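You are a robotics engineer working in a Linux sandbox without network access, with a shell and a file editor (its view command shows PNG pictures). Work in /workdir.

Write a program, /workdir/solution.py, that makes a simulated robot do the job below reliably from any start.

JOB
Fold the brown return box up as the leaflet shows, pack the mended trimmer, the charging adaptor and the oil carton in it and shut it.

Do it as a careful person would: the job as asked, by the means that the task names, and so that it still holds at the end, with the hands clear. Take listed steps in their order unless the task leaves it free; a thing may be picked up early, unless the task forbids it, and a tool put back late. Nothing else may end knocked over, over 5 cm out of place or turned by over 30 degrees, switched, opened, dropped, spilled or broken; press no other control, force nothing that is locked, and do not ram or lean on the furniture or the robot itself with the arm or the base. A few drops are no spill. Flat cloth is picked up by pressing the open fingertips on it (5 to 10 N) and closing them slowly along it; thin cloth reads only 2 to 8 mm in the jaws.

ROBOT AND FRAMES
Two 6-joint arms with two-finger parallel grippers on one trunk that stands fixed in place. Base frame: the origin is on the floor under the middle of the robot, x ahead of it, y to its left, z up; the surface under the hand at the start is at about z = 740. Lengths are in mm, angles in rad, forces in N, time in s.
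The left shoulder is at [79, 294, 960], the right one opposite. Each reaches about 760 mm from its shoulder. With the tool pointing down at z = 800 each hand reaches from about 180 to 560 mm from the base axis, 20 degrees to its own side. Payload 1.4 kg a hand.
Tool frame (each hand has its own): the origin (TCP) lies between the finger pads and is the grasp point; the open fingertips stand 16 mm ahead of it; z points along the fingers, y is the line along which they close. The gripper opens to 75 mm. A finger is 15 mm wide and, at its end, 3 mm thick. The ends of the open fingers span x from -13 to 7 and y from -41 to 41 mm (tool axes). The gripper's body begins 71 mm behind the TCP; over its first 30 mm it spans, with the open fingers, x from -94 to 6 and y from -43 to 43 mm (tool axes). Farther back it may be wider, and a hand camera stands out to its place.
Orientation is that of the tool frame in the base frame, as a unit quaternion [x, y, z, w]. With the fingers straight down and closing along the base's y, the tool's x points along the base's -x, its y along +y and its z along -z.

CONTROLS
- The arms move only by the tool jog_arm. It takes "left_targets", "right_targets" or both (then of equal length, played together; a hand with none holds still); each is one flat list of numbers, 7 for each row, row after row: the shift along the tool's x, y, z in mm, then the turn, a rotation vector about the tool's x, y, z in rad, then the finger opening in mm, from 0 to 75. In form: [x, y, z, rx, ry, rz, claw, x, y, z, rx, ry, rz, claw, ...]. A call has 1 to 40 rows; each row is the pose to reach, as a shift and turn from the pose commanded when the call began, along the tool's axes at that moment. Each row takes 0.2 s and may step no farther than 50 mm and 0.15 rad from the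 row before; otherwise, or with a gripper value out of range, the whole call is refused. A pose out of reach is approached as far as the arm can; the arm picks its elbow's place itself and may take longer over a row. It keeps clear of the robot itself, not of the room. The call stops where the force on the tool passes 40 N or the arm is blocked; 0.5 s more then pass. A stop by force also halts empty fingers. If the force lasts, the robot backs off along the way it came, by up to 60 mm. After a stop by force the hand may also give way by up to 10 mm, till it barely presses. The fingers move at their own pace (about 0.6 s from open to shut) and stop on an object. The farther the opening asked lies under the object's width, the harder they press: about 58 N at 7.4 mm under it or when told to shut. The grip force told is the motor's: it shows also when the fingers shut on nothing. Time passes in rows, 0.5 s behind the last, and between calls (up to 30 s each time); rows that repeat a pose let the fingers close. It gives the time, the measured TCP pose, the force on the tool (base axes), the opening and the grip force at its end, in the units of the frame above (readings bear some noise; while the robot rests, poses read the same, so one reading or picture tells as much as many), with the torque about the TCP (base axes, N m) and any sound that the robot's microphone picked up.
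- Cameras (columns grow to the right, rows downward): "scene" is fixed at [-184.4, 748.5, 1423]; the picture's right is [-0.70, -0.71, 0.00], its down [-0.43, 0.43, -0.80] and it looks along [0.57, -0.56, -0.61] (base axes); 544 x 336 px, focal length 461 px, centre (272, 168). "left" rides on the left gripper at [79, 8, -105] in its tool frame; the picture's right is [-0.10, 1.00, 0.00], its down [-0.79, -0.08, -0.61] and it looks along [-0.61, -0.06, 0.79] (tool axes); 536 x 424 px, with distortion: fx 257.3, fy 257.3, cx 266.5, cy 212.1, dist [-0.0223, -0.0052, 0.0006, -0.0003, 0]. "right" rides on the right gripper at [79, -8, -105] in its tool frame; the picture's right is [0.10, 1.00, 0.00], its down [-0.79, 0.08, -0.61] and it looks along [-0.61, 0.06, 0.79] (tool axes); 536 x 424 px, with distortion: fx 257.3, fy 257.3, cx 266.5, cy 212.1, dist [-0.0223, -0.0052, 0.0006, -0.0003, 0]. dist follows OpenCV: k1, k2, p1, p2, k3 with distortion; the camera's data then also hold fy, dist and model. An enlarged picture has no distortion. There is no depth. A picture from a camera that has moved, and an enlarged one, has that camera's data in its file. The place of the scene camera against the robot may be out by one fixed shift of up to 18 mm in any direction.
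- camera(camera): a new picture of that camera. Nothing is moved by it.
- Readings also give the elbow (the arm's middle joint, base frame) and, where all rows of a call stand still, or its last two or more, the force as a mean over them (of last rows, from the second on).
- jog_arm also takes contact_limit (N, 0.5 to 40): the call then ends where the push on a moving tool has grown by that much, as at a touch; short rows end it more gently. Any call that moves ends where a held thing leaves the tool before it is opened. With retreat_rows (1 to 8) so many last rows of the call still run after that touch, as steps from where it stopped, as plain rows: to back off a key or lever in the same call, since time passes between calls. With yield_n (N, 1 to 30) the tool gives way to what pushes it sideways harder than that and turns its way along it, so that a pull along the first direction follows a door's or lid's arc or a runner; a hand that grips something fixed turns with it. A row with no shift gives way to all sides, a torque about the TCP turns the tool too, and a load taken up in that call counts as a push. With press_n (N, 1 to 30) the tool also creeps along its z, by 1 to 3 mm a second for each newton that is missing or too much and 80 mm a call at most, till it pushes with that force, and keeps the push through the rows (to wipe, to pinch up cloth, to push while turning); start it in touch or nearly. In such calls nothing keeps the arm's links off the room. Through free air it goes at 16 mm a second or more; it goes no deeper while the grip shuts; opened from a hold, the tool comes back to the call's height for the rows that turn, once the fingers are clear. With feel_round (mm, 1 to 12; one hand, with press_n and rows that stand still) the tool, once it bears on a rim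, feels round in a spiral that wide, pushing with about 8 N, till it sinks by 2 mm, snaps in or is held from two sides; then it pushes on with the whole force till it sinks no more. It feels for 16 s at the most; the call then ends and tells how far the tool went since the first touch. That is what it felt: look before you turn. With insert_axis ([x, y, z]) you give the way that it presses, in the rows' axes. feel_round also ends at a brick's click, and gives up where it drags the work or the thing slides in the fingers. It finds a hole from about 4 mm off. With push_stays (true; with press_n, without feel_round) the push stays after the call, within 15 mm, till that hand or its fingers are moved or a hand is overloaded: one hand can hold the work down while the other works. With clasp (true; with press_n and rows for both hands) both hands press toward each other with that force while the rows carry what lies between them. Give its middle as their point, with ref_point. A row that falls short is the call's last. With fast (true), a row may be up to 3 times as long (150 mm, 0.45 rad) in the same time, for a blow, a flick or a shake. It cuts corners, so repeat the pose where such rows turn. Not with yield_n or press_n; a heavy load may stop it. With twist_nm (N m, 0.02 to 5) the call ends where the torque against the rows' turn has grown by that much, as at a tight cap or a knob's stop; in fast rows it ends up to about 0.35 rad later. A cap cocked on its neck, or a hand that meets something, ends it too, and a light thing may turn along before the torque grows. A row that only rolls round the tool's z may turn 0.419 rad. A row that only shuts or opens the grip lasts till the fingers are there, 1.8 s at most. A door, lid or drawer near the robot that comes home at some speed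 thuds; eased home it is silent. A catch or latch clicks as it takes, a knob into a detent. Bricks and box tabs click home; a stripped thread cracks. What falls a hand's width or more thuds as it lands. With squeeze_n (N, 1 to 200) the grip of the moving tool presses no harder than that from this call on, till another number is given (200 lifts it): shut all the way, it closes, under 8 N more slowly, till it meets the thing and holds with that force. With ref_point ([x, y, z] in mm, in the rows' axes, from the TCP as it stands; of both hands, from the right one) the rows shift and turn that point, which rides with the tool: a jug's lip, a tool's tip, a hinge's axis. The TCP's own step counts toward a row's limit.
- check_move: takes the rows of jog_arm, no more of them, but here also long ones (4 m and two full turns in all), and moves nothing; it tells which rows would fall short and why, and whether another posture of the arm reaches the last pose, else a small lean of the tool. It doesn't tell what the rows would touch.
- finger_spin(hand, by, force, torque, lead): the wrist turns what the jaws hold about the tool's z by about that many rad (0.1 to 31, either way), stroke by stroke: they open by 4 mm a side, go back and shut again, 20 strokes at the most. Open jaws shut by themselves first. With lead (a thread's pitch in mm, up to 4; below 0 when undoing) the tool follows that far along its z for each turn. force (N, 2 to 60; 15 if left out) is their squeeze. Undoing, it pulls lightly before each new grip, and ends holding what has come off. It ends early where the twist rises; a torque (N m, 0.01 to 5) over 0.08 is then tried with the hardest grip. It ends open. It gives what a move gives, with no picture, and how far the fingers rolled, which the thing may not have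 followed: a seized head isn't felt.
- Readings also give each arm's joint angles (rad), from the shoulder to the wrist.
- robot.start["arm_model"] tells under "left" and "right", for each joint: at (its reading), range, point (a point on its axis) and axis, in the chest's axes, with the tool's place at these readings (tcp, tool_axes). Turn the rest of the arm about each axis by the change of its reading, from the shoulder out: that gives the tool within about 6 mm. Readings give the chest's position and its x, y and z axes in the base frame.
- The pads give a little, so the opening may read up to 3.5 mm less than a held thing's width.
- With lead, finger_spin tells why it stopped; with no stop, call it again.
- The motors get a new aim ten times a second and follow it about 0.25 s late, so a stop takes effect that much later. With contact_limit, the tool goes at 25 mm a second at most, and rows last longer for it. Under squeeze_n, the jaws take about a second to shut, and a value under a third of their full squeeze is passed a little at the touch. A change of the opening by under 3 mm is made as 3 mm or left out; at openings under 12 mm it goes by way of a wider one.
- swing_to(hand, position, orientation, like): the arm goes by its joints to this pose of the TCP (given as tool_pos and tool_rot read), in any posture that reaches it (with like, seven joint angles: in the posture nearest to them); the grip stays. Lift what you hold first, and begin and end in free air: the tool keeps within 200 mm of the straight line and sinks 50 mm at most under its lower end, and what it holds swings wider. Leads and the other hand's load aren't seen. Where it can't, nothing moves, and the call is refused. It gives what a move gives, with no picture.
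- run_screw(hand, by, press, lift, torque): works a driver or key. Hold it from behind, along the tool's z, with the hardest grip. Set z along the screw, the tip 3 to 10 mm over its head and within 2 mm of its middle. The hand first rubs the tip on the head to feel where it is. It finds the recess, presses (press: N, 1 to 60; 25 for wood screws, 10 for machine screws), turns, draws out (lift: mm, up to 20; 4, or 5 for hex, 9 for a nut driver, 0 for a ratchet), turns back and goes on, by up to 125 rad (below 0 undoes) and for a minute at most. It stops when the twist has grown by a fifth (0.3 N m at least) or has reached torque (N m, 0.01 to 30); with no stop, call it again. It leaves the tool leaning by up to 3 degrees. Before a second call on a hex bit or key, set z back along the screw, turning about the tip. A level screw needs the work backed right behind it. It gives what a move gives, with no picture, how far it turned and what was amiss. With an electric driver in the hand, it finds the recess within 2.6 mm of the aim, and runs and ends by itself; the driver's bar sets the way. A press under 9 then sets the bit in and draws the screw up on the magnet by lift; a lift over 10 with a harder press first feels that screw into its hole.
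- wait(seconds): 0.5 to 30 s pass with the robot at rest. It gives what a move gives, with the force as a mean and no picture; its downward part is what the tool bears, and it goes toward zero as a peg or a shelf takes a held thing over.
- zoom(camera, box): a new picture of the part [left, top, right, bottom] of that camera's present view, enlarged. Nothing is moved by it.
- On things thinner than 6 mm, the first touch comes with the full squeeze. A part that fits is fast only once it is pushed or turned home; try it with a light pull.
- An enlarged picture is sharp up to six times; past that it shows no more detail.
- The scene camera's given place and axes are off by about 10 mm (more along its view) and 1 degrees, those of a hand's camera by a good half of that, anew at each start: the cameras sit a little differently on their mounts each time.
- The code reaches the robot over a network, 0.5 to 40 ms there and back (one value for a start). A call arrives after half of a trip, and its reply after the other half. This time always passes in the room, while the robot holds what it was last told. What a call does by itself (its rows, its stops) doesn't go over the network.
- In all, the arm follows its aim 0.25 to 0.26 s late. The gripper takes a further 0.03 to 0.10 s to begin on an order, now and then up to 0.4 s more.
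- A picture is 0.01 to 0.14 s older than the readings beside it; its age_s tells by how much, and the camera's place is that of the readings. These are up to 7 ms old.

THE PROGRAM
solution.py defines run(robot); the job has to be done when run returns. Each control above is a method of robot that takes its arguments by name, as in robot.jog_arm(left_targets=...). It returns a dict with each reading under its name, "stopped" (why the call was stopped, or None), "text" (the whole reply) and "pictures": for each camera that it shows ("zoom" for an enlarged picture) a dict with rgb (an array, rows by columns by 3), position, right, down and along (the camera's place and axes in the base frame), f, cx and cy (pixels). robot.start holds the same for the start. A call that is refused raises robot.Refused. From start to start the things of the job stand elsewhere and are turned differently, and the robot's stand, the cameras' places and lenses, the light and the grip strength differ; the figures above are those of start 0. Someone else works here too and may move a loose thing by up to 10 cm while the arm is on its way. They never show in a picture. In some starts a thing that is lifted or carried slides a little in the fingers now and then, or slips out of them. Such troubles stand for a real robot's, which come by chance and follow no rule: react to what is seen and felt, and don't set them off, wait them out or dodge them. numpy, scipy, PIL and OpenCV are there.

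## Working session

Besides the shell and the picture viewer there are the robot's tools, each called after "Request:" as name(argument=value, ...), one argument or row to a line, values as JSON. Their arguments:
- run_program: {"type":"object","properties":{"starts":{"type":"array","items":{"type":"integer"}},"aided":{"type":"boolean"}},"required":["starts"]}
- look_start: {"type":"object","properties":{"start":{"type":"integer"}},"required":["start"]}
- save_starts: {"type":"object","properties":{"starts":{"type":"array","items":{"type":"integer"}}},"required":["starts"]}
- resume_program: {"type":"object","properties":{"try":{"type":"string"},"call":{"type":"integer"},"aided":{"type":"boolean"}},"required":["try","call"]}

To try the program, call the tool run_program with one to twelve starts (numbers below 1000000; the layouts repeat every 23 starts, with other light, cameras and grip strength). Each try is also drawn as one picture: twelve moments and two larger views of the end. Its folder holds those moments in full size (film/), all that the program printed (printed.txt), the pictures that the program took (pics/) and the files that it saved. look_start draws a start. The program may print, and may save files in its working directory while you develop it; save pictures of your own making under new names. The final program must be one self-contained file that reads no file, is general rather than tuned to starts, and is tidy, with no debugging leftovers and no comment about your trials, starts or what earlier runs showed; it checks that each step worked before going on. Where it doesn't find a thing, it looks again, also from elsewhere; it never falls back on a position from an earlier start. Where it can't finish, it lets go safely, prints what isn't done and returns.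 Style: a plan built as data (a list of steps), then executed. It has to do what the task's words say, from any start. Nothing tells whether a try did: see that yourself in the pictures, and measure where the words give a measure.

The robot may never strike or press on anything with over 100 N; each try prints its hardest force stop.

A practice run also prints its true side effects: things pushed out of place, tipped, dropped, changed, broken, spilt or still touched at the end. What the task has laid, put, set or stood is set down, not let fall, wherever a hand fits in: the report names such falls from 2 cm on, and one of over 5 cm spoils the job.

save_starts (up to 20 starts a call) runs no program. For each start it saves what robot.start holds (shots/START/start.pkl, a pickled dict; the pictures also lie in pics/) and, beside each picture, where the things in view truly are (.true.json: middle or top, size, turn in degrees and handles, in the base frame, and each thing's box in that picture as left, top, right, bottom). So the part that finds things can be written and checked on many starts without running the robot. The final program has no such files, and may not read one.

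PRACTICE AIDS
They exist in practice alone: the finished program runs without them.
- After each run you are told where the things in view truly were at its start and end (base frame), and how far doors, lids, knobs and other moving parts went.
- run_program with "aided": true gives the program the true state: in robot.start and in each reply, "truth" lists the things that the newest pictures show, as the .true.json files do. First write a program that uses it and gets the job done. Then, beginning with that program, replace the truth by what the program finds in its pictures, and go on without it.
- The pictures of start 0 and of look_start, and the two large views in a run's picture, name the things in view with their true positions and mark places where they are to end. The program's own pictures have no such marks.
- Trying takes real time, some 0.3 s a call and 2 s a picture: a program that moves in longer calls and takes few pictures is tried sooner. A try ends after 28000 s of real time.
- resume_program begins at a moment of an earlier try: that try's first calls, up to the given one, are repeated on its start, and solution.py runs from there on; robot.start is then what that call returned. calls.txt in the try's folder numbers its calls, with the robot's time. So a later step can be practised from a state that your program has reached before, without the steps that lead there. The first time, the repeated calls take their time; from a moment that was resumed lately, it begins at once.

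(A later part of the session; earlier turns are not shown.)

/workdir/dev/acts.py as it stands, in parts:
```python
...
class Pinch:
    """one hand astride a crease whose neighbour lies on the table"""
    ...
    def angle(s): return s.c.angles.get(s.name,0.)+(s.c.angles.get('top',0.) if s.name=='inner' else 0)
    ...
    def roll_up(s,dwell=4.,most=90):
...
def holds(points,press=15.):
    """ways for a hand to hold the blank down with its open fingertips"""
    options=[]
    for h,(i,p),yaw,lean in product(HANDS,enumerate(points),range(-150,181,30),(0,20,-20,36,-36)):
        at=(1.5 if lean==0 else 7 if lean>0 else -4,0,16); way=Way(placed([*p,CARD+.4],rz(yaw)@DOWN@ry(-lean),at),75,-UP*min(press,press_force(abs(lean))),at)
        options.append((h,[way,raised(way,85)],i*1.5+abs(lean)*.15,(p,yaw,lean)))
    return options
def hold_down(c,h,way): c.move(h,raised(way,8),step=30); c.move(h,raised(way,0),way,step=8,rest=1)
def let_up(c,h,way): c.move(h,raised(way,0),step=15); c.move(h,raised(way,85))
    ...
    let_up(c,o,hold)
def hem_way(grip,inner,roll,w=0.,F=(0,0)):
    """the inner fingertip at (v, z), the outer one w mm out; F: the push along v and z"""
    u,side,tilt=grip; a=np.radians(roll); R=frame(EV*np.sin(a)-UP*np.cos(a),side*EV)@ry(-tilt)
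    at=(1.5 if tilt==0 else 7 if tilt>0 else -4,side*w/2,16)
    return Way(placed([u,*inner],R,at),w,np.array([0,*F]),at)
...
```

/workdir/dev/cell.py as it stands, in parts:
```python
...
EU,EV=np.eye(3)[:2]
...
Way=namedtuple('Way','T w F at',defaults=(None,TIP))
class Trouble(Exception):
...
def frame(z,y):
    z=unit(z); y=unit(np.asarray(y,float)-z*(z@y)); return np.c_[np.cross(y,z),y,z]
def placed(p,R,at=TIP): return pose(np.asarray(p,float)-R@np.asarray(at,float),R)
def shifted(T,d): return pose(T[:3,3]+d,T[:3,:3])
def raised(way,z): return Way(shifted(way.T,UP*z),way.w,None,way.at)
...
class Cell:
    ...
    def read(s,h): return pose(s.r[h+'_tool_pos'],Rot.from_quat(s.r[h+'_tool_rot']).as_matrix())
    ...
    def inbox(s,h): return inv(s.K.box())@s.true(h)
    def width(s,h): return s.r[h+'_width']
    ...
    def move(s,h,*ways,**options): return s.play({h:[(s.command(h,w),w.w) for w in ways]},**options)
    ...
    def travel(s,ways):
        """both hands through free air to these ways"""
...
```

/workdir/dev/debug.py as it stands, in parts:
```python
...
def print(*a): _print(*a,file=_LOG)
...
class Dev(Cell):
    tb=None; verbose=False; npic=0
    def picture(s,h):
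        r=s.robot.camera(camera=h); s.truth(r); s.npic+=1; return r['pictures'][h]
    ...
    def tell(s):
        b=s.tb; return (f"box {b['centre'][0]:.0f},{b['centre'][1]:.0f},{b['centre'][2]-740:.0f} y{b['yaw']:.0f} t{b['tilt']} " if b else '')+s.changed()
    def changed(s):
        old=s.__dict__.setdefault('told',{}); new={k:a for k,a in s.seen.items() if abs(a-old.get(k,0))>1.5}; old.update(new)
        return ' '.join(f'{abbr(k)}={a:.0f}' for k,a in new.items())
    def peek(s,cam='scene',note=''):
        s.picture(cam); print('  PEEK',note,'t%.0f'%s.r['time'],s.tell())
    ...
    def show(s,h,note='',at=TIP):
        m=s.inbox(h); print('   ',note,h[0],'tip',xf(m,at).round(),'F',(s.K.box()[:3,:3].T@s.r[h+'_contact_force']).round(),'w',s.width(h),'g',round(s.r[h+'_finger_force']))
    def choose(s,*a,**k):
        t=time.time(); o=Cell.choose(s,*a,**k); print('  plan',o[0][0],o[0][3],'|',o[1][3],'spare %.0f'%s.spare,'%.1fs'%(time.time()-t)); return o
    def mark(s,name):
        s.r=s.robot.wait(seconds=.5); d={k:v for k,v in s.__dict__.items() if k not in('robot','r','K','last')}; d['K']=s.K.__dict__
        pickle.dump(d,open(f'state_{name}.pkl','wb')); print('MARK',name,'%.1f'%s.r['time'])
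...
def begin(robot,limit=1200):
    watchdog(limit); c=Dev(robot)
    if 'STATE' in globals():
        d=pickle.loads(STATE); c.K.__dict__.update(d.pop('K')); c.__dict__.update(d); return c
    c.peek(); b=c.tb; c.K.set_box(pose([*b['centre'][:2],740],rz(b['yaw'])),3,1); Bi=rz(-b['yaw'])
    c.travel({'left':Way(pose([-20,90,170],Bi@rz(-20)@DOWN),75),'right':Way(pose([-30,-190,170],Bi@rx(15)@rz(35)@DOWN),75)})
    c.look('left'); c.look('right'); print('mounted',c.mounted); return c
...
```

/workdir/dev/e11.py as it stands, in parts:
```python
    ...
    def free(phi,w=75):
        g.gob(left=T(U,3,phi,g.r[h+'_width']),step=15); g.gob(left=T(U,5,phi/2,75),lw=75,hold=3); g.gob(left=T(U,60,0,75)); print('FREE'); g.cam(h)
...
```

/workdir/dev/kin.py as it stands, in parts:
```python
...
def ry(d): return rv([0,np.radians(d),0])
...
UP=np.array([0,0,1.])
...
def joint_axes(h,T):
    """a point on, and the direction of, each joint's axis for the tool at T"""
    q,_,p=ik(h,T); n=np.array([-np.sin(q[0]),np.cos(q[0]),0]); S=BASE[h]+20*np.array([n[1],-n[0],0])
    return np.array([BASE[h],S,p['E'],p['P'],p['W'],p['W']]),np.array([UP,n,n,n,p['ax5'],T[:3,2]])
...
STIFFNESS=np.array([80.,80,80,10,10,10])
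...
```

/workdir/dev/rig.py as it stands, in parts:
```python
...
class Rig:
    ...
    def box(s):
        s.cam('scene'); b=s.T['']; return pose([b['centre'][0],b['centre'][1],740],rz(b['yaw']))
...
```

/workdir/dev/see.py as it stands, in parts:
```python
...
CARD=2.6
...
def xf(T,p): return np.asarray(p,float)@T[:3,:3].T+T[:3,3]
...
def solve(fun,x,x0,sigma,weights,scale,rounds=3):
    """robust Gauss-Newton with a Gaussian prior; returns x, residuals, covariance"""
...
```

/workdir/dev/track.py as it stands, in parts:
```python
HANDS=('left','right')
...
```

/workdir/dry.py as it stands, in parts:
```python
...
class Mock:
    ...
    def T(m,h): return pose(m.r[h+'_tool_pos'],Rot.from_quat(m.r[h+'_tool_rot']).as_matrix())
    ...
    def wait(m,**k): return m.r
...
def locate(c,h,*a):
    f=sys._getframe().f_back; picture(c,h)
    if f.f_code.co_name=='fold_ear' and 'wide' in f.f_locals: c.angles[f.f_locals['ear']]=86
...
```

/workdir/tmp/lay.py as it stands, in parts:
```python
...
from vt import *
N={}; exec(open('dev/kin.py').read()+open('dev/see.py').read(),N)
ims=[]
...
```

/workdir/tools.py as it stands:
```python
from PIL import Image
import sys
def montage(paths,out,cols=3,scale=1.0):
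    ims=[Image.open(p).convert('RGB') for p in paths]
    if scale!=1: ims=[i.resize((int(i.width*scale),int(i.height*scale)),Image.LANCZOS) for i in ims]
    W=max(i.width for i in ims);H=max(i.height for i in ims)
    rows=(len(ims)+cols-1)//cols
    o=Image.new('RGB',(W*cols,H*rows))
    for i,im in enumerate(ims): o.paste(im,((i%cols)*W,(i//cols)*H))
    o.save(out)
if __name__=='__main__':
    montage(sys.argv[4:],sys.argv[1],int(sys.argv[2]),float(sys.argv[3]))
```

```bash
cd /workdir; P=runs/037_start13/pics; python3 tools.py tmp/m.png 3 0.8 $P/406_right.png $P/414_right.png $P/418_right.png $P/422_right.png $P/426_right.png $P/433_right.png; cat dev/see.py
```

```text
import cv2
TABLE=740.
CARD=2.6
def mirror(half): return list(half)+[(-u,v) for u,v in reversed(half)]
G=dict(su=153.,e0=104.,e1=151.5,ef=141.7,eb=140.,ech=9.5,ecv=20.,fw=101.5,iw0=98.,iw1=96.,iv=193.,tab=2.5,t0=40.,t1=72.,s0=38.,s1=74.,sv0=82.3,sv1=78.,bw=101.5,lw=97.5,
       w0=145.,wa=109.,wav=150.,wb=120.,wbv=160.,wc=131.,wcv=175.,w1=138.5,w1v=191.,w2v=277.,w3v=294.,f0=92.,f1=81.,fv=344.,sh=83.2)
G.update({'e0': 105.6, 'e1': 151.1, 'ef': 142.9, 'eb': 141.6, 'ech': 9.9, 'ecv': 20.2, 'fw': 102.1, 'iw0': 99.1, 'iw1': 96.4, 'iv': 193.2, 'tab': 2.9, 't0': 39.8, 't1': 71.7, 's0': 38.0, 's1': 74.1, 'sv0': 82.5, 'sv1': 77.0, 'bw': 101.5, 'lw': 98.2, 'w0': 144.0, 'wa': 110.6, 'wav': 149.1, 'wb': 121.0, 'wbv': 159.0, 'wc': 131.3, 'wcv': 174.5, 'w1': 140.0, 'w1v': 191.8, 'w2v': 277.5, 'w3v': 294.2, 'f0': 92.2, 'f1': 80.4, 'fv': 343.3, 'sh': 83.2})
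def make_panels(G):
    g=type('g',(),G); X,Y=np.array([1.,0,0]),np.array([0,1.,0])
    P={'base':(None,None,None,mirror([(101.5,-86.7),(101.5,86.7)]))}
    P['front']=('base',(0,-86.7),-X,mirror([(g.fw,-137.7),(g.fw,-86.7)]))
    P['top']=('front',(0,-137.7),-X,mirror([(g.iw0,-144.4),(g.iw0,-137.7)]))
    P['inner']=('top',(0,-144.4),-X,mirror([(g.t0,-g.iv),(g.t0+1,-g.iv-g.tab),(g.t1-1,-g.iv-g.tab),(g.t1,-g.iv),(g.iw1,-g.iv),(g.iw0,-144.4)]))
    P['back']=('base',(0,86.7),X,mirror([(g.bw,86.7),(g.bw,137.6)]))
    P['lid']=('back',(0,137.6),X,mirror([(g.lw,137.6),(g.lw,301)]))
    P['flap']=('lid',(0,301),X,mirror([(g.f0,301),(g.f1,g.fv)]))
    for n,s in (('near',-1),('far',1)):
        def m(pts): return [(s*u,v) for u,v in pts][::s]
        P[n]=('base',(s*101.5,0),-s*Y,m([(101.5,-g.sh),(g.su,-g.sh),(g.su,g.sh),(101.5,g.sh)]))
        P[n+' front ear']=(n,(0,-83.2),-X,m([(g.e0,-g.ef),(g.e1-g.ech,-g.ef),(g.e1,-g.ef+g.ecv),(g.e1,-83.2),(g.e0,-83.2)]))
        P[n+' back ear']=(n,(0,83.2),X,m([(g.e0,83.2),(g.e1,83.2),(g.e1,g.eb-g.ecv),(g.e1-g.ech,g.eb),(g.e0,g.eb)]))
        P[n+' wing']=('lid',(s*97.5,0),-s*Y,m([(g.lw,g.w0),(g.wa,g.wav),(g.wb,g.wbv),(g.wc,g.wcv),(g.w1,g.w1v),(g.w1,g.w2v),(g.lw,g.w3v)]))
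    holes=[[(a,-g.sv0),(a,-g.sv1),(b,-g.sv1),(b,-g.sv0)] for a,b in ((g.s0,g.s1),(-g.s1,-g.s0))]
    return P,holes
PANELS,SLOTS=make_panels(G)
def inside(poly,q):
    poly=np.asarray(poly,float); a,b=poly[None],np.roll(poly,-1,0)[None]; q=q[:,None]
    cross=(a[...,1]>q[...,1])!=(b[...,1]>q[...,1])
    x=a[...,0]+(q[...,1]-a[...,1])*(b[...,0]-a[...,0])/np.where(cross,b[...,1]-a[...,1],1)
    return (cross&(q[...,0]<x)).sum(1)%2==1
def outline(panels,slots,counts=None,pitch=5.):
    out=[];cs=[]
    for name,poly in [(n,p[3]) for n,p in panels.items()]+[('base',s) for s in slots]:
        poly=np.array(poly,float)
        for a,b in zip(poly,np.roll(poly,-1,0)):
            L=np.linalg.norm(b-a); t=(b-a)/L; n=np.array([t[1],-t[0]])
            if counts is None:
                k=int((L-2)/pitch+0.5); s=(1+(L-2)*(np.arange(k)+.5)/max(k,1))/L; p=a+(b-a)*s[:,None]
                if k:
                    cut=~np.any([inside(o[3],p+n*.6) for nn,o in panels.items() if nn!=name],0); s=s[cut]
                cs.append(s)
            else: s=counts[len(cs)]; cs.append(s)
            out+=[(list(panels).index(name),*(a+(b-a)*x),*n) for x in s]
    return np.array(out),cs
EDGES,_COUNTS=outline(PANELS,SLOTS)
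def panel_poses(angles):
    T={}
    for n,(parent,pivot,axis,_) in PANELS.items():
        if parent is None: T[n]=pose([0,0,CARD/2],np.eye(3)); continue
        R=rv(axis*np.radians(angles.get(n,0.))); c=np.array([*pivot,0.])
        T[n]=T[parent]@pose(c-R@c,R)
    return T
def xf(T,p): return np.asarray(p,float)@T[:3,:3].T+T[:3,3]
def nudge(x): return pose(x[:3],rv(np.radians(x[3:6])))
MOUNT={h:pose([79,8*s,-105],np.array([[-.097*s,.9953,0],[-.787,-.0767*s,-.6121],[-.6093,-.0594*s,.7908]]).T) for h,s in (('left',1),('right',-1))}
for _h in MOUNT:
    _u,_s,_v=np.linalg.svd(MOUNT[_h][:3,:3]); MOUNT[_h][:3,:3]=_u@_v
class View:
    def __init__(s,pic,cast=None):
        s.rgb=np.asarray(pic['rgb'],np.float32); s.h,s.w=s.rgb.shape[:2]
        s.f=np.array([pic['f'],pic.get('fy',pic['f'])]); s.c=np.array([pic['cx'],pic['cy']])-.5
        s.dist=np.array(pic.get('dist',np.zeros(5)),float)
        u,_,v=np.linalg.svd(np.c_[pic['right'],pic['down'],pic['along']]); s.told=pose(pic['position'],u@v)
        s.cast=s.find_cast(cast)
        s.bal=s.rgb/np.exp([s.cast[0],0,s.cast[1]]).astype(np.float32)
        s.brown=s.bal@np.float32([1,-.3,-.7]); s.lum=s.rgb.mean(-1)
    def find_cast(s,known):
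        im=cv2.GaussianBlur(s.rgb,(0,0),1.5)[::2,::2]; im=im[(im.mean(-1)>35)&(im.max(-1)<250)]+1
        ea,eb=np.arange(-.4,.7,.01),np.arange(-.7,.2,.01)
        H=np.histogram2d(np.log(im[:,0]/im[:,1]),np.log(im[:,2]/im[:,1]),bins=[ea,eb])[0]; H=cv2.GaussianBlur(H,(0,0),2)
        S=np.sqrt(H)+np.sqrt(np.roll(H,(-33,12),(0,1)))
        c,r=(np.array([-.08,-.25]),.16) if known is None else (known,.05)
        A,B=np.meshgrid(ea[:-1]+.005,eb[:-1]+.005,indexing='ij'); S[np.hypot(A-c[0],B-c[1])>r]=-1
        i=np.unravel_index(S.argmax(),S.shape); return np.array([A[i],B[i]])
    def project(s,c):
        z=np.maximum(c[...,2:],1e-3); q=c[...,:2]/z; x,y=q[...,0],q[...,1]
        k1,k2,p1,p2,k3=s.dist; r2=np.minimum(x*x+y*y,3); k=1+r2*(k1+r2*(k2+r2*k3))
        return np.stack([x*k+2*p1*x*y+p2*(r2+2*x*x),y*k+p1*(r2+2*y*y)+2*p2*x*y],-1)*s.f+s.c
    def rays(s,px):
        px=np.asarray(px,float); q=(px-s.c)/s.f; one=np.ones(q.shape[:-1]+(1,))
        for _ in range(4): q=q-(s.project(np.concatenate([q,one],-1))-px)/s.f
        return np.concatenate([q,one],-1)
    def within(s,px,m=3): return (px[...,0]>m)&(px[...,0]<s.w-1-m)&(px[...,1]>m)&(px[...,1]<s.h-1-m)
    def profile(s,img,p,n,R):
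        t=np.c_[-n[:,1],n[:,0]]; d=np.arange(-R-4,R+4.1,.5); out=0
        for k in (-2,-1,0,1,2):
            q=((p+t*k*1.2)[:,None]+n[:,None]*d[None,:,None]).astype(np.float32)
            out=out+cv2.remap(img,q[...,0],q[...,1],cv2.INTER_LINEAR,borderMode=cv2.BORDER_REPLICATE)/5
        return out
    def find_edges(s,img,p,n,R,either=None,floor=4.,least=.1):
        """offset along n at which img drops, and the drop's strength"""
        pr=s.profile(img,p,n,R); k=np.arange(-8,9)*.5; ker=(-k*np.exp(-k*k/2/1.1**2)); ker/=ker[ker>0].sum()
        step=cv2.filter2D(pr,-1,ker[None].astype(np.float32))[:,8:-8]
        level=cv2.dilate(np.abs(pr),np.ones((1,13),np.uint8))[:,8:-8]
        sc=step/(level+floor)
        if either is not None: sc=np.where(either[:,None],np.abs(sc),sc)
        d=np.arange(-R,R+.1,.5); i=(sc*np.exp(-d*d/2/(R*1.1)**2)).argmax(1); ok=(i>0)&(i<len(d)-1); r=np.arange(len(i)); i=np.clip(i,1,len(d)-2)
        st=np.abs(step)
        for _ in range(2): i=np.clip(i+np.argmax([st[r,i-1],st[r,i],st[r,i+1]],0)-1,1,len(d)-2)
        a,b,c=st[r,i-1],st[r,i],st[r,i+1]
        off=d[i]+.5*np.clip((a-c)/np.minimum(2*(a-2*b+c),-1e-6),-.5,.5)
        return off,np.where(ok&(sc[r,i]>least),sc[r,i],0)
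def solve(fun,x,x0,sigma,weights,scale,rounds=3):
    """robust Gauss-Newton with a Gaussian prior; returns x, residuals, covariance"""
    prior=np.diag(1/sigma**2) if sigma.ndim==1 else np.linalg.inv(sigma)
    for _ in range(rounds):
        r=fun(x); J=np.stack([(fun(x+e)-r)/.02 for e in np.eye(len(x))*.02],1)
        w=weights/(1+(r/scale)**2)**2
        H=J.T@(J*w[:,None])+prior
        x=x-np.linalg.solve(H,J.T@(w*r)+prior@(x-x0))
    return x,fun(x),np.linalg.inv(H)
FINGER=np.array([(7,0,16),(-4,0,16),(7,3,16),(-4,3,16),(7,7.5,-12),(-28,7.5,-16),(-28,0,-16),(7,0,-66),(9,26,-66),(-58,0,-48),(-58,26,-50),(-58,0,-66)],float)
BODY=np.array([(x,y,z) for x in (-94,9) for y in (-52,52) for z in (-50 if x<0 else -64,-101)],float)
def hand_hulls(w):
    return [FINGER*[1,s,1]+[0,s*w/2,0] for s in (-1,1)]+[BODY]
def hull_mask(view,hulls,grow):
    m=np.zeros((view.h,view.w),np.uint8)
    for c in hulls:
        c=c[c[:,2]>5]
        if len(c)>2: cv2.fillConvexPoly(m,cv2.convexHull(np.clip(view.project(c),-3000,3000).astype(np.int32)),1)
    return cv2.dilate(m,cv2.getStructuringElement(cv2.MORPH_ELLIPSE,(2*grow+1,2*grow+1)))
def hits(T,eye,X,skip,beyond=False):
    """which sight lines from eye to the points X meet a panel before (or beyond) them"""
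    out=np.zeros(len(X),bool)
    for i,(n,Tp) in enumerate(T.items()):
        Ti=inv(Tp); e=xf(Ti,eye); p=xf(Ti,X); dz=e[2]-p[:,2]; s=e[2]/np.where(np.abs(dz)<1e-6,1e-6,dz)
        L=np.linalg.norm(p-e,axis=1)
        m=((s-1)*L>-4 if beyond else ((1-s)*L>1.5)&(s>0))&(skip!=i)
        if m.any(): out[m]|=inside(PANELS[n][3],(e+(p[m]-e)*s[m,None])[:,:2])
    return out
def edge_points(angles,side,E=None):
    E=EDGES if E is None else E
    T=np.array(list(panel_poses(angles).values()))[E[:,0].astype(int)]
    X=np.einsum('nij,nj->ni',T[:,:3,:3],np.c_[E[:,1:3],side*CARD/2])+T[:,:3,3]
    return X,T
def match_edges(view,C,angles,mask,R,E=None):
    """C: the camera in the box frame. Returns the edge samples in view, their side, image normals, found places, weights."""
    E=EDGES if E is None else E
    X,T=edge_points(angles,np.zeros(len(E)),E); eye=C[:3,3]; Ci=inv(C)
    side=np.sign(((eye-X)*T[:,:3,2]).sum(1)); X=X+T[:,:3,2]*(side*CARD/2)[:,None]
    N=np.einsum('nij,nj->ni',T[:,:3,:2],E[:,3:5]); c=xf(Ci,X); p=view.project(c)
    t=view.project(xf(Ci,X+np.cross(T[:,:3,2],N)))-p; n=np.c_[t[:,1],-t[:,0]]; ln=np.linalg.norm(n,axis=1); n/=ln[:,None]+1e-9
    out=((view.project(xf(Ci,X+N))-p)*n).sum(1); n*=np.where(out<0,-1,1)[:,None]
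    ok=(c[:,2]>25)&view.within(p,4)&(np.abs(out)>.12*view.f[0]/np.linalg.norm(c,axis=1))&(ln>.1)
    for k in (-.6,0,.6):
        q=np.clip(np.round(p+n*k*R),0,[view.w-1,view.h-1]).astype(int); ok&=mask[q[:,1],q[:,0]]==0
    I=np.flatnonzero(ok); P=panel_poses(angles); own=E[I,0]
    I=I[~(hits(P,eye,X[I],own)|hits(P,eye,X[I]-N[I]*2.5,own))]
    if not len(I): return I,side[I],n[I],p[I],np.zeros(0)
    on_card=hits(P,eye,X[I]+N[I]*1.5,E[I,0],beyond=True)
    cut_seen=(unit_rows(eye-X[I])*N[I]).sum(1)>.25
    off,sc=view.find_edges(view.brown,p[I],n[I],R,either=on_card&~cut_seen)
    w=np.minimum(sc/.35,1)*np.where(on_card&~cut_seen,.5,1)*np.minimum(ln[I]*5/4,1)
    return I,side[I],n[I],p[I]+n[I]*off[:,None],w
def unit_rows(v): return v/np.linalg.norm(v,axis=-1,keepdims=True)
def find_blank(view,C,mask):
    """coarse place of the flat blank from a camera at C (base frame): pose and score"""
    cell=5.; x,y=np.meshgrid(np.arange(-50,1000,cell),np.arange(-500,900,cell),indexing='ij')
    c=xf(inv(C),np.stack([x,y,x*0+TABLE+CARD],-1)); p=view.project(c); q=p.astype(np.float32)
    ratio=cv2.GaussianBlur(view.brown,(0,0),1.2)/(cv2.GaussianBlur(view.bal[...,1],(0,0),1.2)+4)
    ev=np.where(ratio>.27,1.,np.where(view.lum>30,-1.,-.5)).astype(np.float32)*(mask==0)
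    ev=cv2.remap(ev,q[...,0],q[...,1],cv2.INTER_LINEAR)*(view.within(p)&(c[...,2]>50)&(np.hypot(c[...,0],c[...,1])<1.6*c[...,2]))
    best=(-1e9,None)
    for yaw in np.arange(-45,76,3.):
        t=np.zeros((161,161),np.uint8)
        for P in PANELS.values(): cv2.fillPoly(t,[np.round(((np.array(P[3])@rz(yaw)[:2,:2].T)[:,::-1]/cell+80)*8).astype(np.int32)],1,shift=3)
        t=t+.999*(cv2.dilate(t,np.ones((7,7),np.uint8))-t)*-1.
        S=cv2.filter2D(ev.astype(np.float32),-1,t.astype(np.float32),borderType=cv2.BORDER_CONSTANT); i=np.unravel_index(S.argmax(),S.shape)
        if S[i]>best[0]: best=(S[i],pose([x[i],y[i],TABLE],rz(yaw)))
    return best[1],best[0]*cell*cell/1.3e5
def fit_box(view,C,angles,mask,free=None,shift=15.,turn=3.,radii=(16,10,6,3,2.5),S=None):
    """refines the camera's pose C in the box frame and the free fold angles {name: sigma}"""
    free=free or {}; names=list(free); x0=np.r_[np.zeros(6),[angles.get(n,0.) for n in names]]; x=x0.copy()
    sigma=np.diag(np.r_[[shift]*3,[turn]*3,[free[n] for n in names]]**2.)
    if S is not None: sigma[:6,:6]=S
    def state(x): return C@nudge(x),{**angles,**dict(zip(names,x[6:]))}
    cov=sigma; good=0; I=[]
    for R in radii:
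        I,side,n,q,w=match_edges(view,*state(x),mask,R)
        if len(I)<8: return C,angles,dict(good=0,seen=len(I),cov=sigma,rms=9.,x=x0)
        def fun(x):
            Cx,a=state(x); return ((view.project(xf(inv(Cx),edge_points(a,side,EDGES[I])[0]))-q)*n).sum(1)
        x,r,cov=solve(fun,x,x0,sigma,w/(R/4+.5)**2,R*.5)
        good=(w>0)&(np.abs(r)<1.2)
    return (*state(x),dict(x=x,good=int(good.sum()),seen=len(I),cov=cov,rms=float(np.sqrt(np.mean(r[good]**2))) if good.any() else 9.,pts=(q,w,r)))
TIP_LINES=[((6.5,2.3,14.5),(6.5,6.2,-8),9),((6.5,7.4,-12.5),(6.5,13.2,-26),4),((6.5,.3,15.9),(6.5,1.9,15.9),3),((4.5,-.3,16.3),(-3.5,-.3,16.3),4),((-6,-.3,14.6),(-16,-.3,3),5)]
def tip_samples(w):
    X,D,S=[],[],[]
    for s in (-1,1):
        for a,b,n in TIP_LINES:
            a,b=[np.array(p)*[1,s,1]+[0,s*(w/2+.7),0] for p in (a,b)]
            X+=list(a+(b-a)*np.linspace(0,1,n)[:,None]); D+=[unit(b-a)]*n; S+=[s]*n
    return np.array(X),np.array(D),np.array(S)
def fit_mount(view,M,w):
    """the camera's pose in the tool frame from the outline of the open fingertips"""
    X,D,S=tip_samples(w); light=cv2.GaussianBlur(view.lum,(0,0),.6)
    def outline(M):
        Mi=inv(M); p=view.project(xf(Mi,X)); t=unit_rows(view.project(xf(Mi,X+D))-p); n=np.c_[t[:,1],-t[:,0]]
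        core=view.project(xf(Mi,np.c_[S*0+2,S*(w/2+3),S*0-8]))
        return p,n*np.sign(((p-core)*n).sum(1))[:,None]
    L=np.log(cv2.GaussianBlur(view.lum,(0,0),1.)+8); gx,gy=cv2.Sobel(L,-1,1,0)/8,cv2.Sobel(L,-1,0,1)/8
    p,n=outline(M); d=np.arange(-45,46); found=[]
    for s in (-1,1):
        q=np.round(p[S==s]).astype(int); iy,ix=q[:,1,None,None]+d[:,None],q[:,0,None,None]+d
        found.append(np.clip(gx[iy,ix]*n[S==s,0,None,None]+gy[iy,ix]*n[S==s,1,None,None],-.08,.08).mean(0))
    reach=np.ones((13,31),np.uint8); a,b=found
    i=np.unravel_index((a+cv2.dilate(b.astype(np.float32),reach)).argmax(),a.shape)
    j=np.unravel_index((b-9*((np.abs(d-d[i[0]])[:,None]>6)|(np.abs(d-d[i[1]])>15))).argmax(),b.shape)
    q=p+np.where(S[:,None]<0,[d[i[1]],d[i[0]]],[d[j[1]],d[j[0]]]); x0=np.zeros(6); x=x0; sigma=np.array([6,6,6,.4,.4,.8]); wt=np.ones(len(p))
    def fun(x): return ((view.project(xf(inv(M@nudge(x)),X))-q)*n).sum(1)
    x,r,_=solve(fun,x,x0,sigma,wt*4,100)
    for R in (3,2,1.5):
        p,n=outline(M@nudge(x)); off,sc=view.find_edges(light,p,-n,R); q=p-n*off[:,None]
        x,r,_=solve(fun,x,x0,sigma,(sc>0)*6.,R*.5)
    good=(sc>0)&(np.abs(r)<.8)
    return M@nudge(x),min(good[S<0].mean(),good[S>0].mean()),x
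```

View /workdir/tmp/m.png

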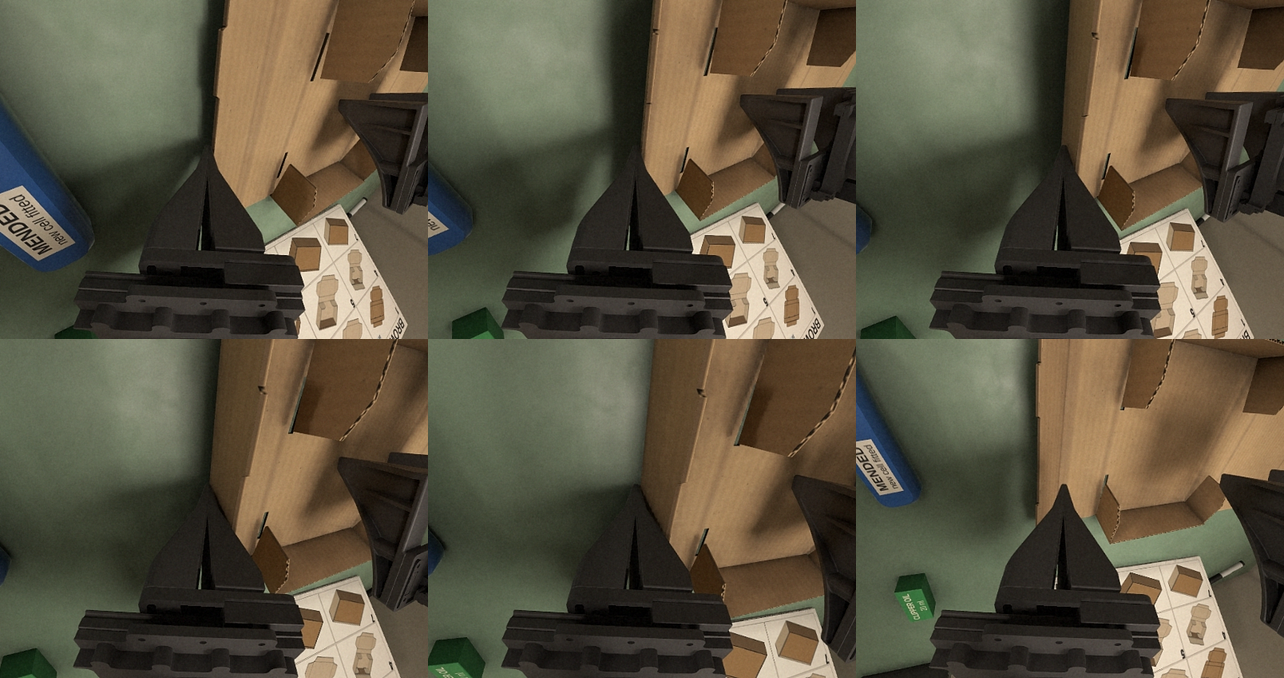

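```bash
cd /workdir; for r in 030 031 032 033 034 035 036; do echo == $r; grep -h 'top=' runs/${r}_*/log.txt | cut -c1-150 | tail -22; done
```

```text
== 030
== 031
== 032
== 033
== 034
  look l BAD 33 165 est [399.8 112.4  -0.8] | box 401,118,18 y1 t8 front=2.1 fbe=85.9 top=5.2 back=-2.1 far=84.6 near=79.5
  look l BAD 34 166 est [399.8 112.4  -0.8] | box 401,118,18 y1 t8 front=2.1 fbe=85.9 top=5.2 back=-2.1 far=84.6 near=79.5
  look l BAD 39 163 est [399.8 112.4  -0.8] | box 401,118,18 y1 t8 front=2.1 fbe=85.9 top=5.2 back=-2.1 far=84.6 near=79.5
== 035
  PEEK  t590 box 429,112,3 y-1 t1 nfe=30.5 front=-3.2 top=1.7 nbe=2.3 near=98.4 fbe=80.8
== 036
  PEEK roll 30 w 43.7 grip 8.6 t560 box 401,112,2 y-1 t0 inner=23.0 top=8.6 nfe=84.9 ffe=86.4 near=80.0 far=79.8 nbe=84.7 fbe=84.0
  PEEK roll 30 w 43.8 grip 12.0 t579 box 400,119,2 y-1 t0 inner=30.1 top=8.1 nfe=84.7 ffe=86.3 near=79.9 far=79.8 nbe=84.6 fbe=83.9
  PEEK roll 30 w 45.4 grip 9.6 t601 box 400,127,2 y-2 t0 inner=36.0 top=7.1 nfe=84.6 ffe=86.2 near=79.9 far=79.8 nbe=84.4 fbe=83.8
  PEEK roll 30 w 43.0 grip 8.6 t620 box 400,132,2 y-2 t0 inner=31.7 top=2.9 nfe=84.6 ffe=86.1 near=79.8 far=79.8 nbe=84.4 fbe=83.7
  PEEK roll 30 w 44.6 grip 11.4 t639 box 400,138,2 y-2 t0 inner=38.6 top=5.7 nfe=84.5 ffe=86.1 near=79.8 far=79.8 nbe=84.4 fbe=83.7
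  PEEK  t658 box 401,150,1 y-4 t0 inner=36.3 top=9.1 nbe=84.3 fbe=83.7 near=79.8 nfe=84.5 far=79.8 ffe=86.1
  PEEK  t659 box 401,150,1 y-4 t0 inner=45.8 top=12.8 front=8.0 nbe=84.3 fbe=83.7 nfe=84.5 near=79.8 far=79.8 ffe=86.1
  PEEK  t660 box 401,150,1 y-4 t0 inner=44.3 top=12.4 front=20.0 nbe=84.3 fbe=83.7 nfe=84.5 near=79.8 ffe=86.1 far=79.8
  PEEK  t662 box 401,150,1 y-4 t0 inner=36.1 top=9.0 front=44.6 nbe=84.3 nfe=84.5 fbe=83.7 near=79.8 ffe=86.1 far=79.8
  PEEK  t663 box 401,150,1 y-4 t0 inner=29.9 top=6.1 front=69.5 nbe=84.3 nfe=84.7 fbe=83.7 ffe=86.1 near=79.7 far=79.8
  PEEK  t664 box 401,150,1 y-4 t0 inner=29.6 top=6.2 front=90.9 nfe=92.4 nbe=84.3 fbe=83.7 ffe=92.5 near=79.2 far=79.6
  PEEK  t665 box 401,150,1 y-4 t0 top=11.5 inner=39.3 front=94.2 nfe=114.1 nbe=84.3 fbe=83.7 ffe=116.8 near=78.7 far=79.1
  PEEK  t666 box 401,150,1 y-4 t0 top=16.1 inner=46.5 front=97.3 nfe=126.2 nbe=84.3 fbe=83.7 ffe=139.2 near=74.5 far=78.3
  PEEK  t667 box 401,150,1 y-4 t0 inner=54.6 top=17.9 front=97.9 nfe=125.0 nbe=84.3 fbe=83.7 ffe=139.0 near=72.8 far=77.0
  PEEK  t668 box 401,150,1 y-4 t0 inner=55.6 top=18.5 front=99.4 nfe=128.9 nbe=84.3 fbe=83.7 near=71.4 ffe=141.6 far=75.4
  PEEK  t669 box 401,150,1 y-4 t0 inner=54.2 top=18.9 front=100.2 nfe=131.3 nbe=84.3 fbe=83.7 near=70.2 ffe=140.6 far=73.9
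  PEEK  t670 box 401,150,1 y-4 t0 inner=55.0 top=18.8 front=99.0 nfe=128.9 nbe=84.3 fbe=83.7 ffe=132.7 near=70.3 far=73.0
  PEEK  t673 box 401,150,1 y-4 t0 inner=54.1 top=17.9 front=98.3 nfe=123.9 nbe=84.3 fbe=83.6 ffe=127.5 near=70.7 far=72.7
  PEEK  t677 box 402,155,1 y-4 t0 inner=31.7 top=8.1 front=78.2 nfe=85.0 nbe=84.3 ffe=86.4 fbe=83.6 near=70.7 far=72.2
  PEEK  t677 box 402,155,1 y-4 t0 inner=31.7 top=8.1 front=78.2 nfe=85.0 nbe=84.3 ffe=86.4 fbe=83.6 near=70.7 far=72.2
```

```bash
cd /workdir; cat b.sh r.sh dry.py p.sh; python3 - <<'E'
import re
s=open('dev/kin.py').read()
if 'def compliance' not in s:
    s+='''def compliance(h,T,point):
    """how far the point gives, in mm for each N"""
    pts,axes=joint_axes(h,T); J=np.cross(axes,T[:3,:3]@point+T[:3,3]-pts); return (J.T/STIFFNESS)@J/1000
'''
    open('dev/kin.py','w').write(s)
s=open('dev/cell.py').read()
if 'def follow' not in s:
    s=s.replace("    def picture(s,h):",'''    def follow(s,h,ways,push=(0,0,0),most=11.,within=3.5,**options):
        """leads the soft arm through the ways, pushing harder where it lags; returns the last push"""
        push=np.array(push,float)
        for way in ways:
            for _ in range(3):
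                if not s.move(h,way._replace(F=push),rest=1,**options): raise Trouble('the hand is blocked')
                e=xf(way.T,way.at)-xf(s.inbox(h),way.at); lag=np.linalg.norm(e); R=s.K.box()[:3,:3]
                push+=R.T@np.linalg.solve(compliance(h,s.read(h),way.at)+.3*np.eye(3),R@e)*max(0,1-1/lag)
                push*=most/max(most,np.linalg.norm(push))
                if lag<within: break
            s.trace(h,way,push)
        return push
    def trace(s,h,way,push): pass
    def picture(s,h):''',1)
    open('dev/cell.py','w').write(s)
s=open('dev/debug.py').read()
if 'def trace' not in s:
    s=s.replace("    def choose(s,*a,**k):",'''    tracing=True
    def trace(s,h,way,push):
        if s.tracing:
            s.picture(h); p=xf(way.T,way.at); print('   >',p.round(),'lag',(p-xf(s.inbox(h),way.at)).round(),'push',push.round(),'w %.0f'%s.width(h),s.tell())
    def choose(s,*a,**k):''',1)
    s=s.replace('''        b=s.tb; return (f"box {b['centre'][0]:.0f},{b['centre'][1]:.0f},{b['centre'][2]-740:.0f} y{b['yaw']:.0f} t{b['tilt']} " if b else '')+s.changed()''',
'''        b=s.tb; t=f"box {b['centre'][0]:.0f},{b['centre'][1]:.0f},{b['centre'][2]-740:.0f} y{b['yaw']:.0f} t{b['tilt']} " if b else ''
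        same=t==getattr(s,'toldbox',None); s.toldbox=t; return ('' if same else t)+s.changed()''')
    open('dev/debug.py','w').write(s)
s=open('dev/acts.py').read()
s=s[:s.index('def hem_way')]+'''def hem_way(grip,point,roll,w=0.,finger=1):
    """the inner (1) or outer (-1) fingertip at (v, z), the tool leaning out by roll"""
    u,side,tilt=grip; a=np.radians(roll); R=frame(EV*np.sin(a)-UP*np.cos(a),side*EV)@ry(-tilt)
    at=(1.5 if tilt==0 else 7 if tilt>0 else -4,finger*side*w/2,16)
    return Way(placed([u,*point],R,at),w,None,at)
def heading(deg): a=np.radians(deg); return np.array([-np.cos(a),np.sin(a)])
def hem_crease(front,top=12): return np.array([-86.7,CARD/2])+51*heading(front)+6.7*heading(front+top)
def carry(edge,panel,face,depth=12.):
    """where the fingertip is when it carries a panel's edge on its flank, or pushes the panel itself"""
    a=max(panel,face); return edge-heading(a)*depth+heading(a-90)*CARD/2
def crease_stroke(grip,roll=40):
    path=[carry(hem_crease(f,d/6 if d<70 else 12)+49*heading(d),d,99-roll)+heading(90-roll-90)*3 for f,d in
          ((0,14),(0,26),(2,40),(5,54),(14,68),(26,82),(26,98),(18,112),(8,125),(0,140),(0,152),(0,163))]
    path[0][1]=3.5
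    return [hem_way(grip,p,roll) for p in [(-207,45),(-207,4)]+path]
def wall_stroke(grip,roll=42):
    ways=[hem_way(grip,p,roll,66,-1) for p in ((-162,62),(-162,3))]
    for f in (11,22,35,48,62,75,88):
        p=carry(hem_crease(f,0),f,90-roll); p[1]=max(p[1],2); ways.append(hem_way(grip,p,np.interp(f,(62,88),(roll,35)),np.interp(f,(62,88),(66,46)),-1))
    for d in range(180,256,15):
        p=hem_crease(90,np.interp(d,(180,255),(8,30)))+33*heading(d)+heading(d-90)*CARD/2; r=np.interp(d,(180,225,255),(25,8,0))
        ways.append(hem_way(grip,p,r,(p[0]+88)/np.cos(np.radians(r))))
    return ways
def plan_stroke(c,stroke):
    options=[]
    for h,u,side,tilt in product(HANDS,(0,15,-15),(1,-1),(0,12,-12,24,-24)):
        ways=stroke((u,side,tilt)); options.append((h,ways[:2]+ways[:1:-3],abs(tilt)*.4+abs(u)*.1,(u,side,tilt)))
    (h,_,_,grip),(o,(hold,above),_,_)=c.choose(options,holds([(0,25),(0,45),(-30,35),(30,35),(0,60)]),skip=('front','top','inner','near front ear','far front ear'))
    ways=stroke(grip); c.travel({h:raised(ways[0],30),o:above}); hold_down(c,o,hold); c.locate(h); c.move(h,ways[0])
    push=c.follow(h,ways[1:],step=10,turn=.08,squeeze_n=55)
    return h,ways[-1]._replace(F=push),o,hold
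def lift_hem(c):
    p=Pinch(c,'inner')
    for _ in range(4):
        if p.angle()>=10.5: break
        p.roll_up()
def crease_hem(c):
    h,last,o,hold=plan_stroke(c,crease_stroke); c.r=c.robot.wait(seconds=4); c.peek(h); free=last._replace(F=None)
    c.move(h,Way(shifted(free.T,(0,-15,25)),0),Way(shifted(free.T,(0,-55,45)),0),Way(shifted(free.T,(0,-55,80)),0),step=15); let_up(c,o,hold); c.peek(h,'SET')
def raise_wall(c):
    h,last,o,hold=plan_stroke(c,wall_stroke)
    c.move(h,last._replace(w=0),rest=8,squeeze_n=200); c.show(h,'pinch',last.at); c.peek(h); c.mark('pinched')
    for f in (8,16,24):
        c.move(h,last._replace(w=0,F=-UP*f),rest=5,step=5); c.show(h,'down %d'%f,last.at); c.peek(h); c.peek(o)
    last=last._replace(F=None,w=30)
    c.move(h,last,rest=2); c.move(h,raised(last,70)); let_up(c,o,hold); c.peek(h); c.peek()
'''
open('dev/acts.py','w').write(s)
E
cat > dev/e18.py <<'E'
def run(robot):
    c=begin(robot); crease_hem(c); c.mark('hem'); raise_wall(c); c.mark('front')
E
./r.sh 037 lifted e18.py; timeout 300 python3 dry.py 13 400 120 -1 | tail -50
```

```text
#!/bin/bash
cd /workdir/dev; cat kin.py see.py track.py cell.py acts.py debug.py "$@" > ../solution.py; python3 -m py_compile ../solution.py
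#!/bin/bash
# r.sh RUN MARK X.py : build with the saved state
cd /workdir; d=$(ls -d runs/$1* | head -1); f=$(find $d -name state_$2.pkl | head -1)
python3 -c "print('STATE='+repr(open('$f','rb').read()))" > dev/_state.py
./b.sh _state.py $3; echo $d; t=$(grep "MARK $2 " $d/log.txt | cut -d' ' -f3); awk -v t=$t '$4=="wait" && $2>t-0.75 && $2<t+0.2' $d/calls.txt
import sys,os,pickle,numpy as np
from vt import trueB,truth
s_=int(sys.argv[1]); src=open('/workdir/solution.py').read(); start_=pickle.load(open(f'shots/{s_}/start.pkl','rb')); truth_=truth(s_)
os.makedirs('tmp/dry',exist_ok=True); os.chdir('tmp/dry'); N={}; exec(src,N); N['print']=print; globals().update({k:v for k,v in N.items() if k not in('print','truth')})
if len(sys.argv)>2: truth_['']['centre'][:2]=map(float,sys.argv[2:4]); truth_['']['yaw']=float(sys.argv[4])
class Mock:
    def __init__(m): m.start=dict(start_); m.r=dict(start_,stopped=None,text=''); m.n=0
    def T(m,h): return pose(m.r[h+'_tool_pos'],Rot.from_quat(m.r[h+'_tool_rot']).as_matrix())
    def put(m,h,T,w): m.r[h+'_tool_pos']=T[:3,3]; m.r[h+'_tool_rot']=Rot.from_matrix(T[:3,:3]).as_quat(); m.r[h+'_width']=w
    def jog_arm(m,**k):
        m.n+=1; T0={h:m.T(h) for h in HANDS}; T=dict(T0); w={h:m.r[h+'_width'] for h in HANDS}; rows={h:np.reshape(k[h+'_targets'],(-1,7)) for h in HANDS if h+'_targets' in k}; worst=[99,99,99]
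        for i in range(len(list(rows.values())[0])):
            for h in rows: r=rows[h][i]; T[h]=T0[h]@pose(r[:3],rv(r[3:6])); w[h]=r[6]
            worst=np.minimum(worst,[gap(T['left'],w['left'],T['right'],w['right']),min(bodygap(h,T[h],w[h]) for h in rows),min(margin(h,T[h]) for h in rows)])
        if worst[0]<6 or worst[1]<4 or worst[2]<2:
            f=sys._getframe().f_back
            while f.f_back and f.f_code.co_name in('play','move','move_both','settle'): f=f.f_back
            print('!!!',f.f_code.co_name,src.split('\n')[f.f_lineno-1].strip()[:70],'| gap,body,margin',worst.round())
        m.r=dict(m.r)
        for h in HANDS: m.put(h,T[h],w[h] if 'squeeze_n' not in k else 46)
        return m.r
    def wait(m,**k): return m.r
    def zoom(m,**k): return {}
def picture(c,h): c.tb=truth_['']; c.seen={}
Dev.picture=picture; Dev.look=lambda c,h,*a,**k: picture(c,h) or True; Dev.show=lambda *a,**k:None; Dev.peek=lambda c,*a,**k:picture(c,0); Dev.snap=lambda *a:None
_leave=Pinch.leave
def leave(p,roll,inset): p.c.angles[p.name]=min(p.c.angles.get(p.name,0)+33,85); _leave(p,roll,inset)
Pinch.leave=leave
def locate(c,h,*a):
    f=sys._getframe().f_back; picture(c,h)
    if f.f_code.co_name=='fold_ear' and 'wide' in f.f_locals: c.angles[f.f_locals['ear']]=86
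Dev.locate=locate
N['DRY']=True; M=Mock()
if 'STATE' in N:
    d=pickle.loads(N['STATE'])
    for h in HANDS: M.put(h,d['cmd'][h],d['w'][h])
    M.start=M.r
N['run'](M); print('dry ok',M.n)
#!/bin/bash
cd /workdir; d=${D:-$(ls -d runs/* | sort | tail -1)}; cut -c1-${1:-220} $d/log.txt
runs/037_start13
351 566.0 s wait
  plan right (0, 1, 0) | ((0, 45), -90, 0) spare 24 1.0s
   > [   0. -207.    4.] lag [ 0.  0. -0.] push [0. 0. 0.] w 46 box 400,120,1 y-1 t0 
   > [   0. -189.    4.] lag [ 0.  0. -0.] push [0. 0. 0.] w 46 
   > [   0. -186.   10.] lag [ 0.  0. -0.] push [0. 0. 0.] w 46 
   > [   0. -179.   23.] lag [ 0.  0. -0.] push [0. 0. 0.] w 46 
   > [   0. -170.   34.] lag [ 0.  0. -0.] push [0. 0. 0.] w 46 
   > [   0. -160.   48.] lag [ 0.  0. -0.] push [0. 0. 0.] w 46 
   > [   0. -147.   62.] lag [ 0.  0. -0.] push [0. 0. 0.] w 46 
   > [   0. -136.   63.] lag [ 0.  0. -0.] push [0. 0. 0.] w 46 
   > [   0. -131.   53.] lag [ 0.  0. -0.] push [0. 0. 0.] w 46 
   > [   0. -126.   40.] lag [ 0.  0. -0.] push [0. 0. 0.] w 46 
   > [   0. -119.   26.] lag [ 0.  0. -0.] push [0. 0. 0.] w 46 
   > [   0. -114.   19.] lag [ 0.  0. -0.] push [0. 0. 0.] w 46 
   > [   0. -112.   13.] lag [ 0.  0. -0.] push [0. 0. 0.] w 46 
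MARK hem 0.0
  plan right (0, 1, 0) | ((0, 45), 60, 0) spare 10 1.0s
   > [   0. -162.    3.] lag [ 0.  0. -0.] push [0. 0. 0.] w 46 
   > [   0. -136.    3.] lag [ 0.  0. -0.] push [0. 0. 0.] w 46 
   > [   0. -133.   13.] lag [ 0.  0. -0.] push [0. 0. 0.] w 46 
   > [   0. -127.   25.] lag [ 0.  0. -0.] push [0. 0. 0.] w 46 
   > [   0. -118.   34.] lag [ 0.  0. -0.] push [0. 0. 0.] w 46 
   > [   0. -109.   41.] lag [ 0.  0. -0.] push [0. 0. 0.] w 46 
   > [   0. -100.   45.] lag [ 0.  0. -0.] push [0. 0. 0.] w 46 
   > [  0. -90.  47.] lag [ 0.  0. -0.] push [0. 0. 0.] w 46 
   > [  0. -53.  60.] lag [ 0.  0. -0.] push [0. 0. 0.] w 46 
   > [  0. -53.  52.] lag [ 0.  0. -0.] push [0. 0. 0.] w 46 
   > [  0. -56.  43.] lag [-0.  0. -0.] push [0. 0. 0.] w 46 
   > [  0. -60.  36.] lag [-0.  0. -0.] push [0. 0. 0.] w 46 
   > [  0. -66.  30.] lag [-0.  0. -0.] push [0. 0. 0.] w 46 
   > [  0. -74.  27.] lag [-0.  0. -0.] push [0. 0. 0.] w 46 
MARK pinched 0.0
MARK front 0.0
dry ok 46
```

Request:
resume_program(
  try="037_start13",
  call=351,
  aided=true,
)

```text
start 13: the program ran to its end; ended at 666 s after 110 calls; force stops 0; side effects: none; picture: runs/038_start13/film.png
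truly, at the start (base frame, mm): brown return box middle [415.0, 76.0, 741.0], turned -4.0 degrees; mended trimmer middle [373.0, -177.0, 752.0], turned -173.0 degrees; brown return box inside top [415.0, 77.0, 743.0], turned -4.0 degrees; charging adaptor middle [474.0, -297.0, 752.0], turned 2.0 degrees; oil carton middle [589.0, -210.0, 752.0], turned 174.0 degrees; brown return box left side middle [288.0, 85.0, 741.0], turned to 0.0 degrees (shut 90.0, open 0.0); brown return box left back ear middle [296.0, 196.0, 741.0], turned to 0.0 degrees (shut 90.0, open 0.0); brown return box left front ear middle [280.0, -28.0, 741.0], turned to -0.0 degrees (shut 90.0, open 0.0); brown return box back wall middle [423.0, 188.0, 741.0], turned to -0.0 degrees (shut 90.0, open 0.0); brown return box front wall middle [407.0, -36.0, 741.0], turned to -0.0 degrees (shut 90.0, open 0.0); brown return box wall top middle [405.0, -65.0, 741.0], turned to -0.0 degrees (shut 90.0, open 0.0); brown return box inner wall middle [403.0, -93.0, 741.0], turned to -0.0 degrees (shut 90.0, open 0.0); brown return box right side middle [542.0, 67.0, 741.0], turned to 0.0 degrees (shut 90.0, open 0.0); brown return box left lid wing middle [314.0, 306.0, 741.0], turned to 0.0 degrees (shut 90.0, open 0.0); brown return box lid middle [430.0, 294.0, 741.0], turned to 0.0 degrees (shut 90.0, open 0.0); brown return box right back ear middle [549.0, 178.0, 741.0], turned to 0.0 degrees (shut 90.0, open 0.0)
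truly, at the end (base frame, mm): brown return box middle [403.0, 139.0, 741.0], turned -1.0 degrees; mended trimmer middle [373.0, -177.0, 752.0], turned -173.0 degrees; brown return box inside top [403.0, 141.0, 743.0], turned -1.0 degrees; charging adaptor middle [474.0, -297.0, 752.0], turned 2.0 degrees; oil carton middle [589.0, -210.0, 752.0], turned 174.0 degrees; brown return box right front ear middle [479.0, 52.0, 772.0], turned to 85.9 degrees (shut 90.0, open 0.0); brown return box front wall middle [401.0, 27.0, 745.0], turned to 6.8 degrees (shut 90.0, open 0.0); brown return box left front ear middle [324.0, 55.0, 772.0], turned to 84.4 degrees (shut 90.0, open 0.0); brown return box left back ear middle [327.0, 227.0, 772.0], turned to 84.1 degrees (shut 90.0, open 0.0); brown return box wall top middle [400.0, -1.0, 748.0], turned to -1.3 degrees (shut 90.0, open 0.0); brown return box right back ear middle [483.0, 224.0, 772.0], turned to 83.4 degrees (shut 90.0, open 0.0); brown return box back wall middle [405.0, 252.0, 741.0], turned to 0.0 degrees (shut 90.0, open 0.0); brown return box inner wall middle [400.0, -29.0, 756.0], turned to 12.7 degrees (shut 90.0, open 0.0); brown return box left side middle [297.0, 141.0, 767.0], turned to 79.8 degrees (shut 90.0, open 0.0); brown return box right side middle [509.0, 137.0, 767.0], turned to 79.8 degrees (shut 90.0, open 0.0); brown return box lid middle [408.0, 359.0, 741.0], turned to -0.0 degrees (shut 90.0, open 0.0)
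truly, parts that move: brown return box left side turns from 90 (shut) to 0 (open) degrees: 0 at the start, 0 to 80 on the way, 79.8 at the end; brown return box left back ear turns from 90 (shut) to 0 (open) degrees: 0 at the start, 0 to 84.7 on the way, 84.1 at the end; brown return box left front ear turns from 90 (shut) to 0 (open) degrees: -0 at the start, -0 to 85 on the way, 84.4 at the end; brown return box back wall turns from 90 (shut) to 0 (open) degrees: -0 at the start, -0 to 0.1 on the way, 0 at the end; brown return box front wall turns from 90 (shut) to 0 (open) degrees: -0 at the start, -0.2 to 40.9 on the way, 6.8 at the end; brown return box wall top turns from 90 (shut) to 0 (open) degrees: -0 at the start, -3 to 12.7 on the way, -1.3 at the end; brown return box inner wall turns from 90 (shut) to 0 (open) degrees: -0 at the start, -0 to 35 on the way, 12.7 at the end; brown return box right side turns from 90 (shut) to 0 (open) degrees: 0 at the start, 0 to 79.8 on the way, 79.8 at the end
```

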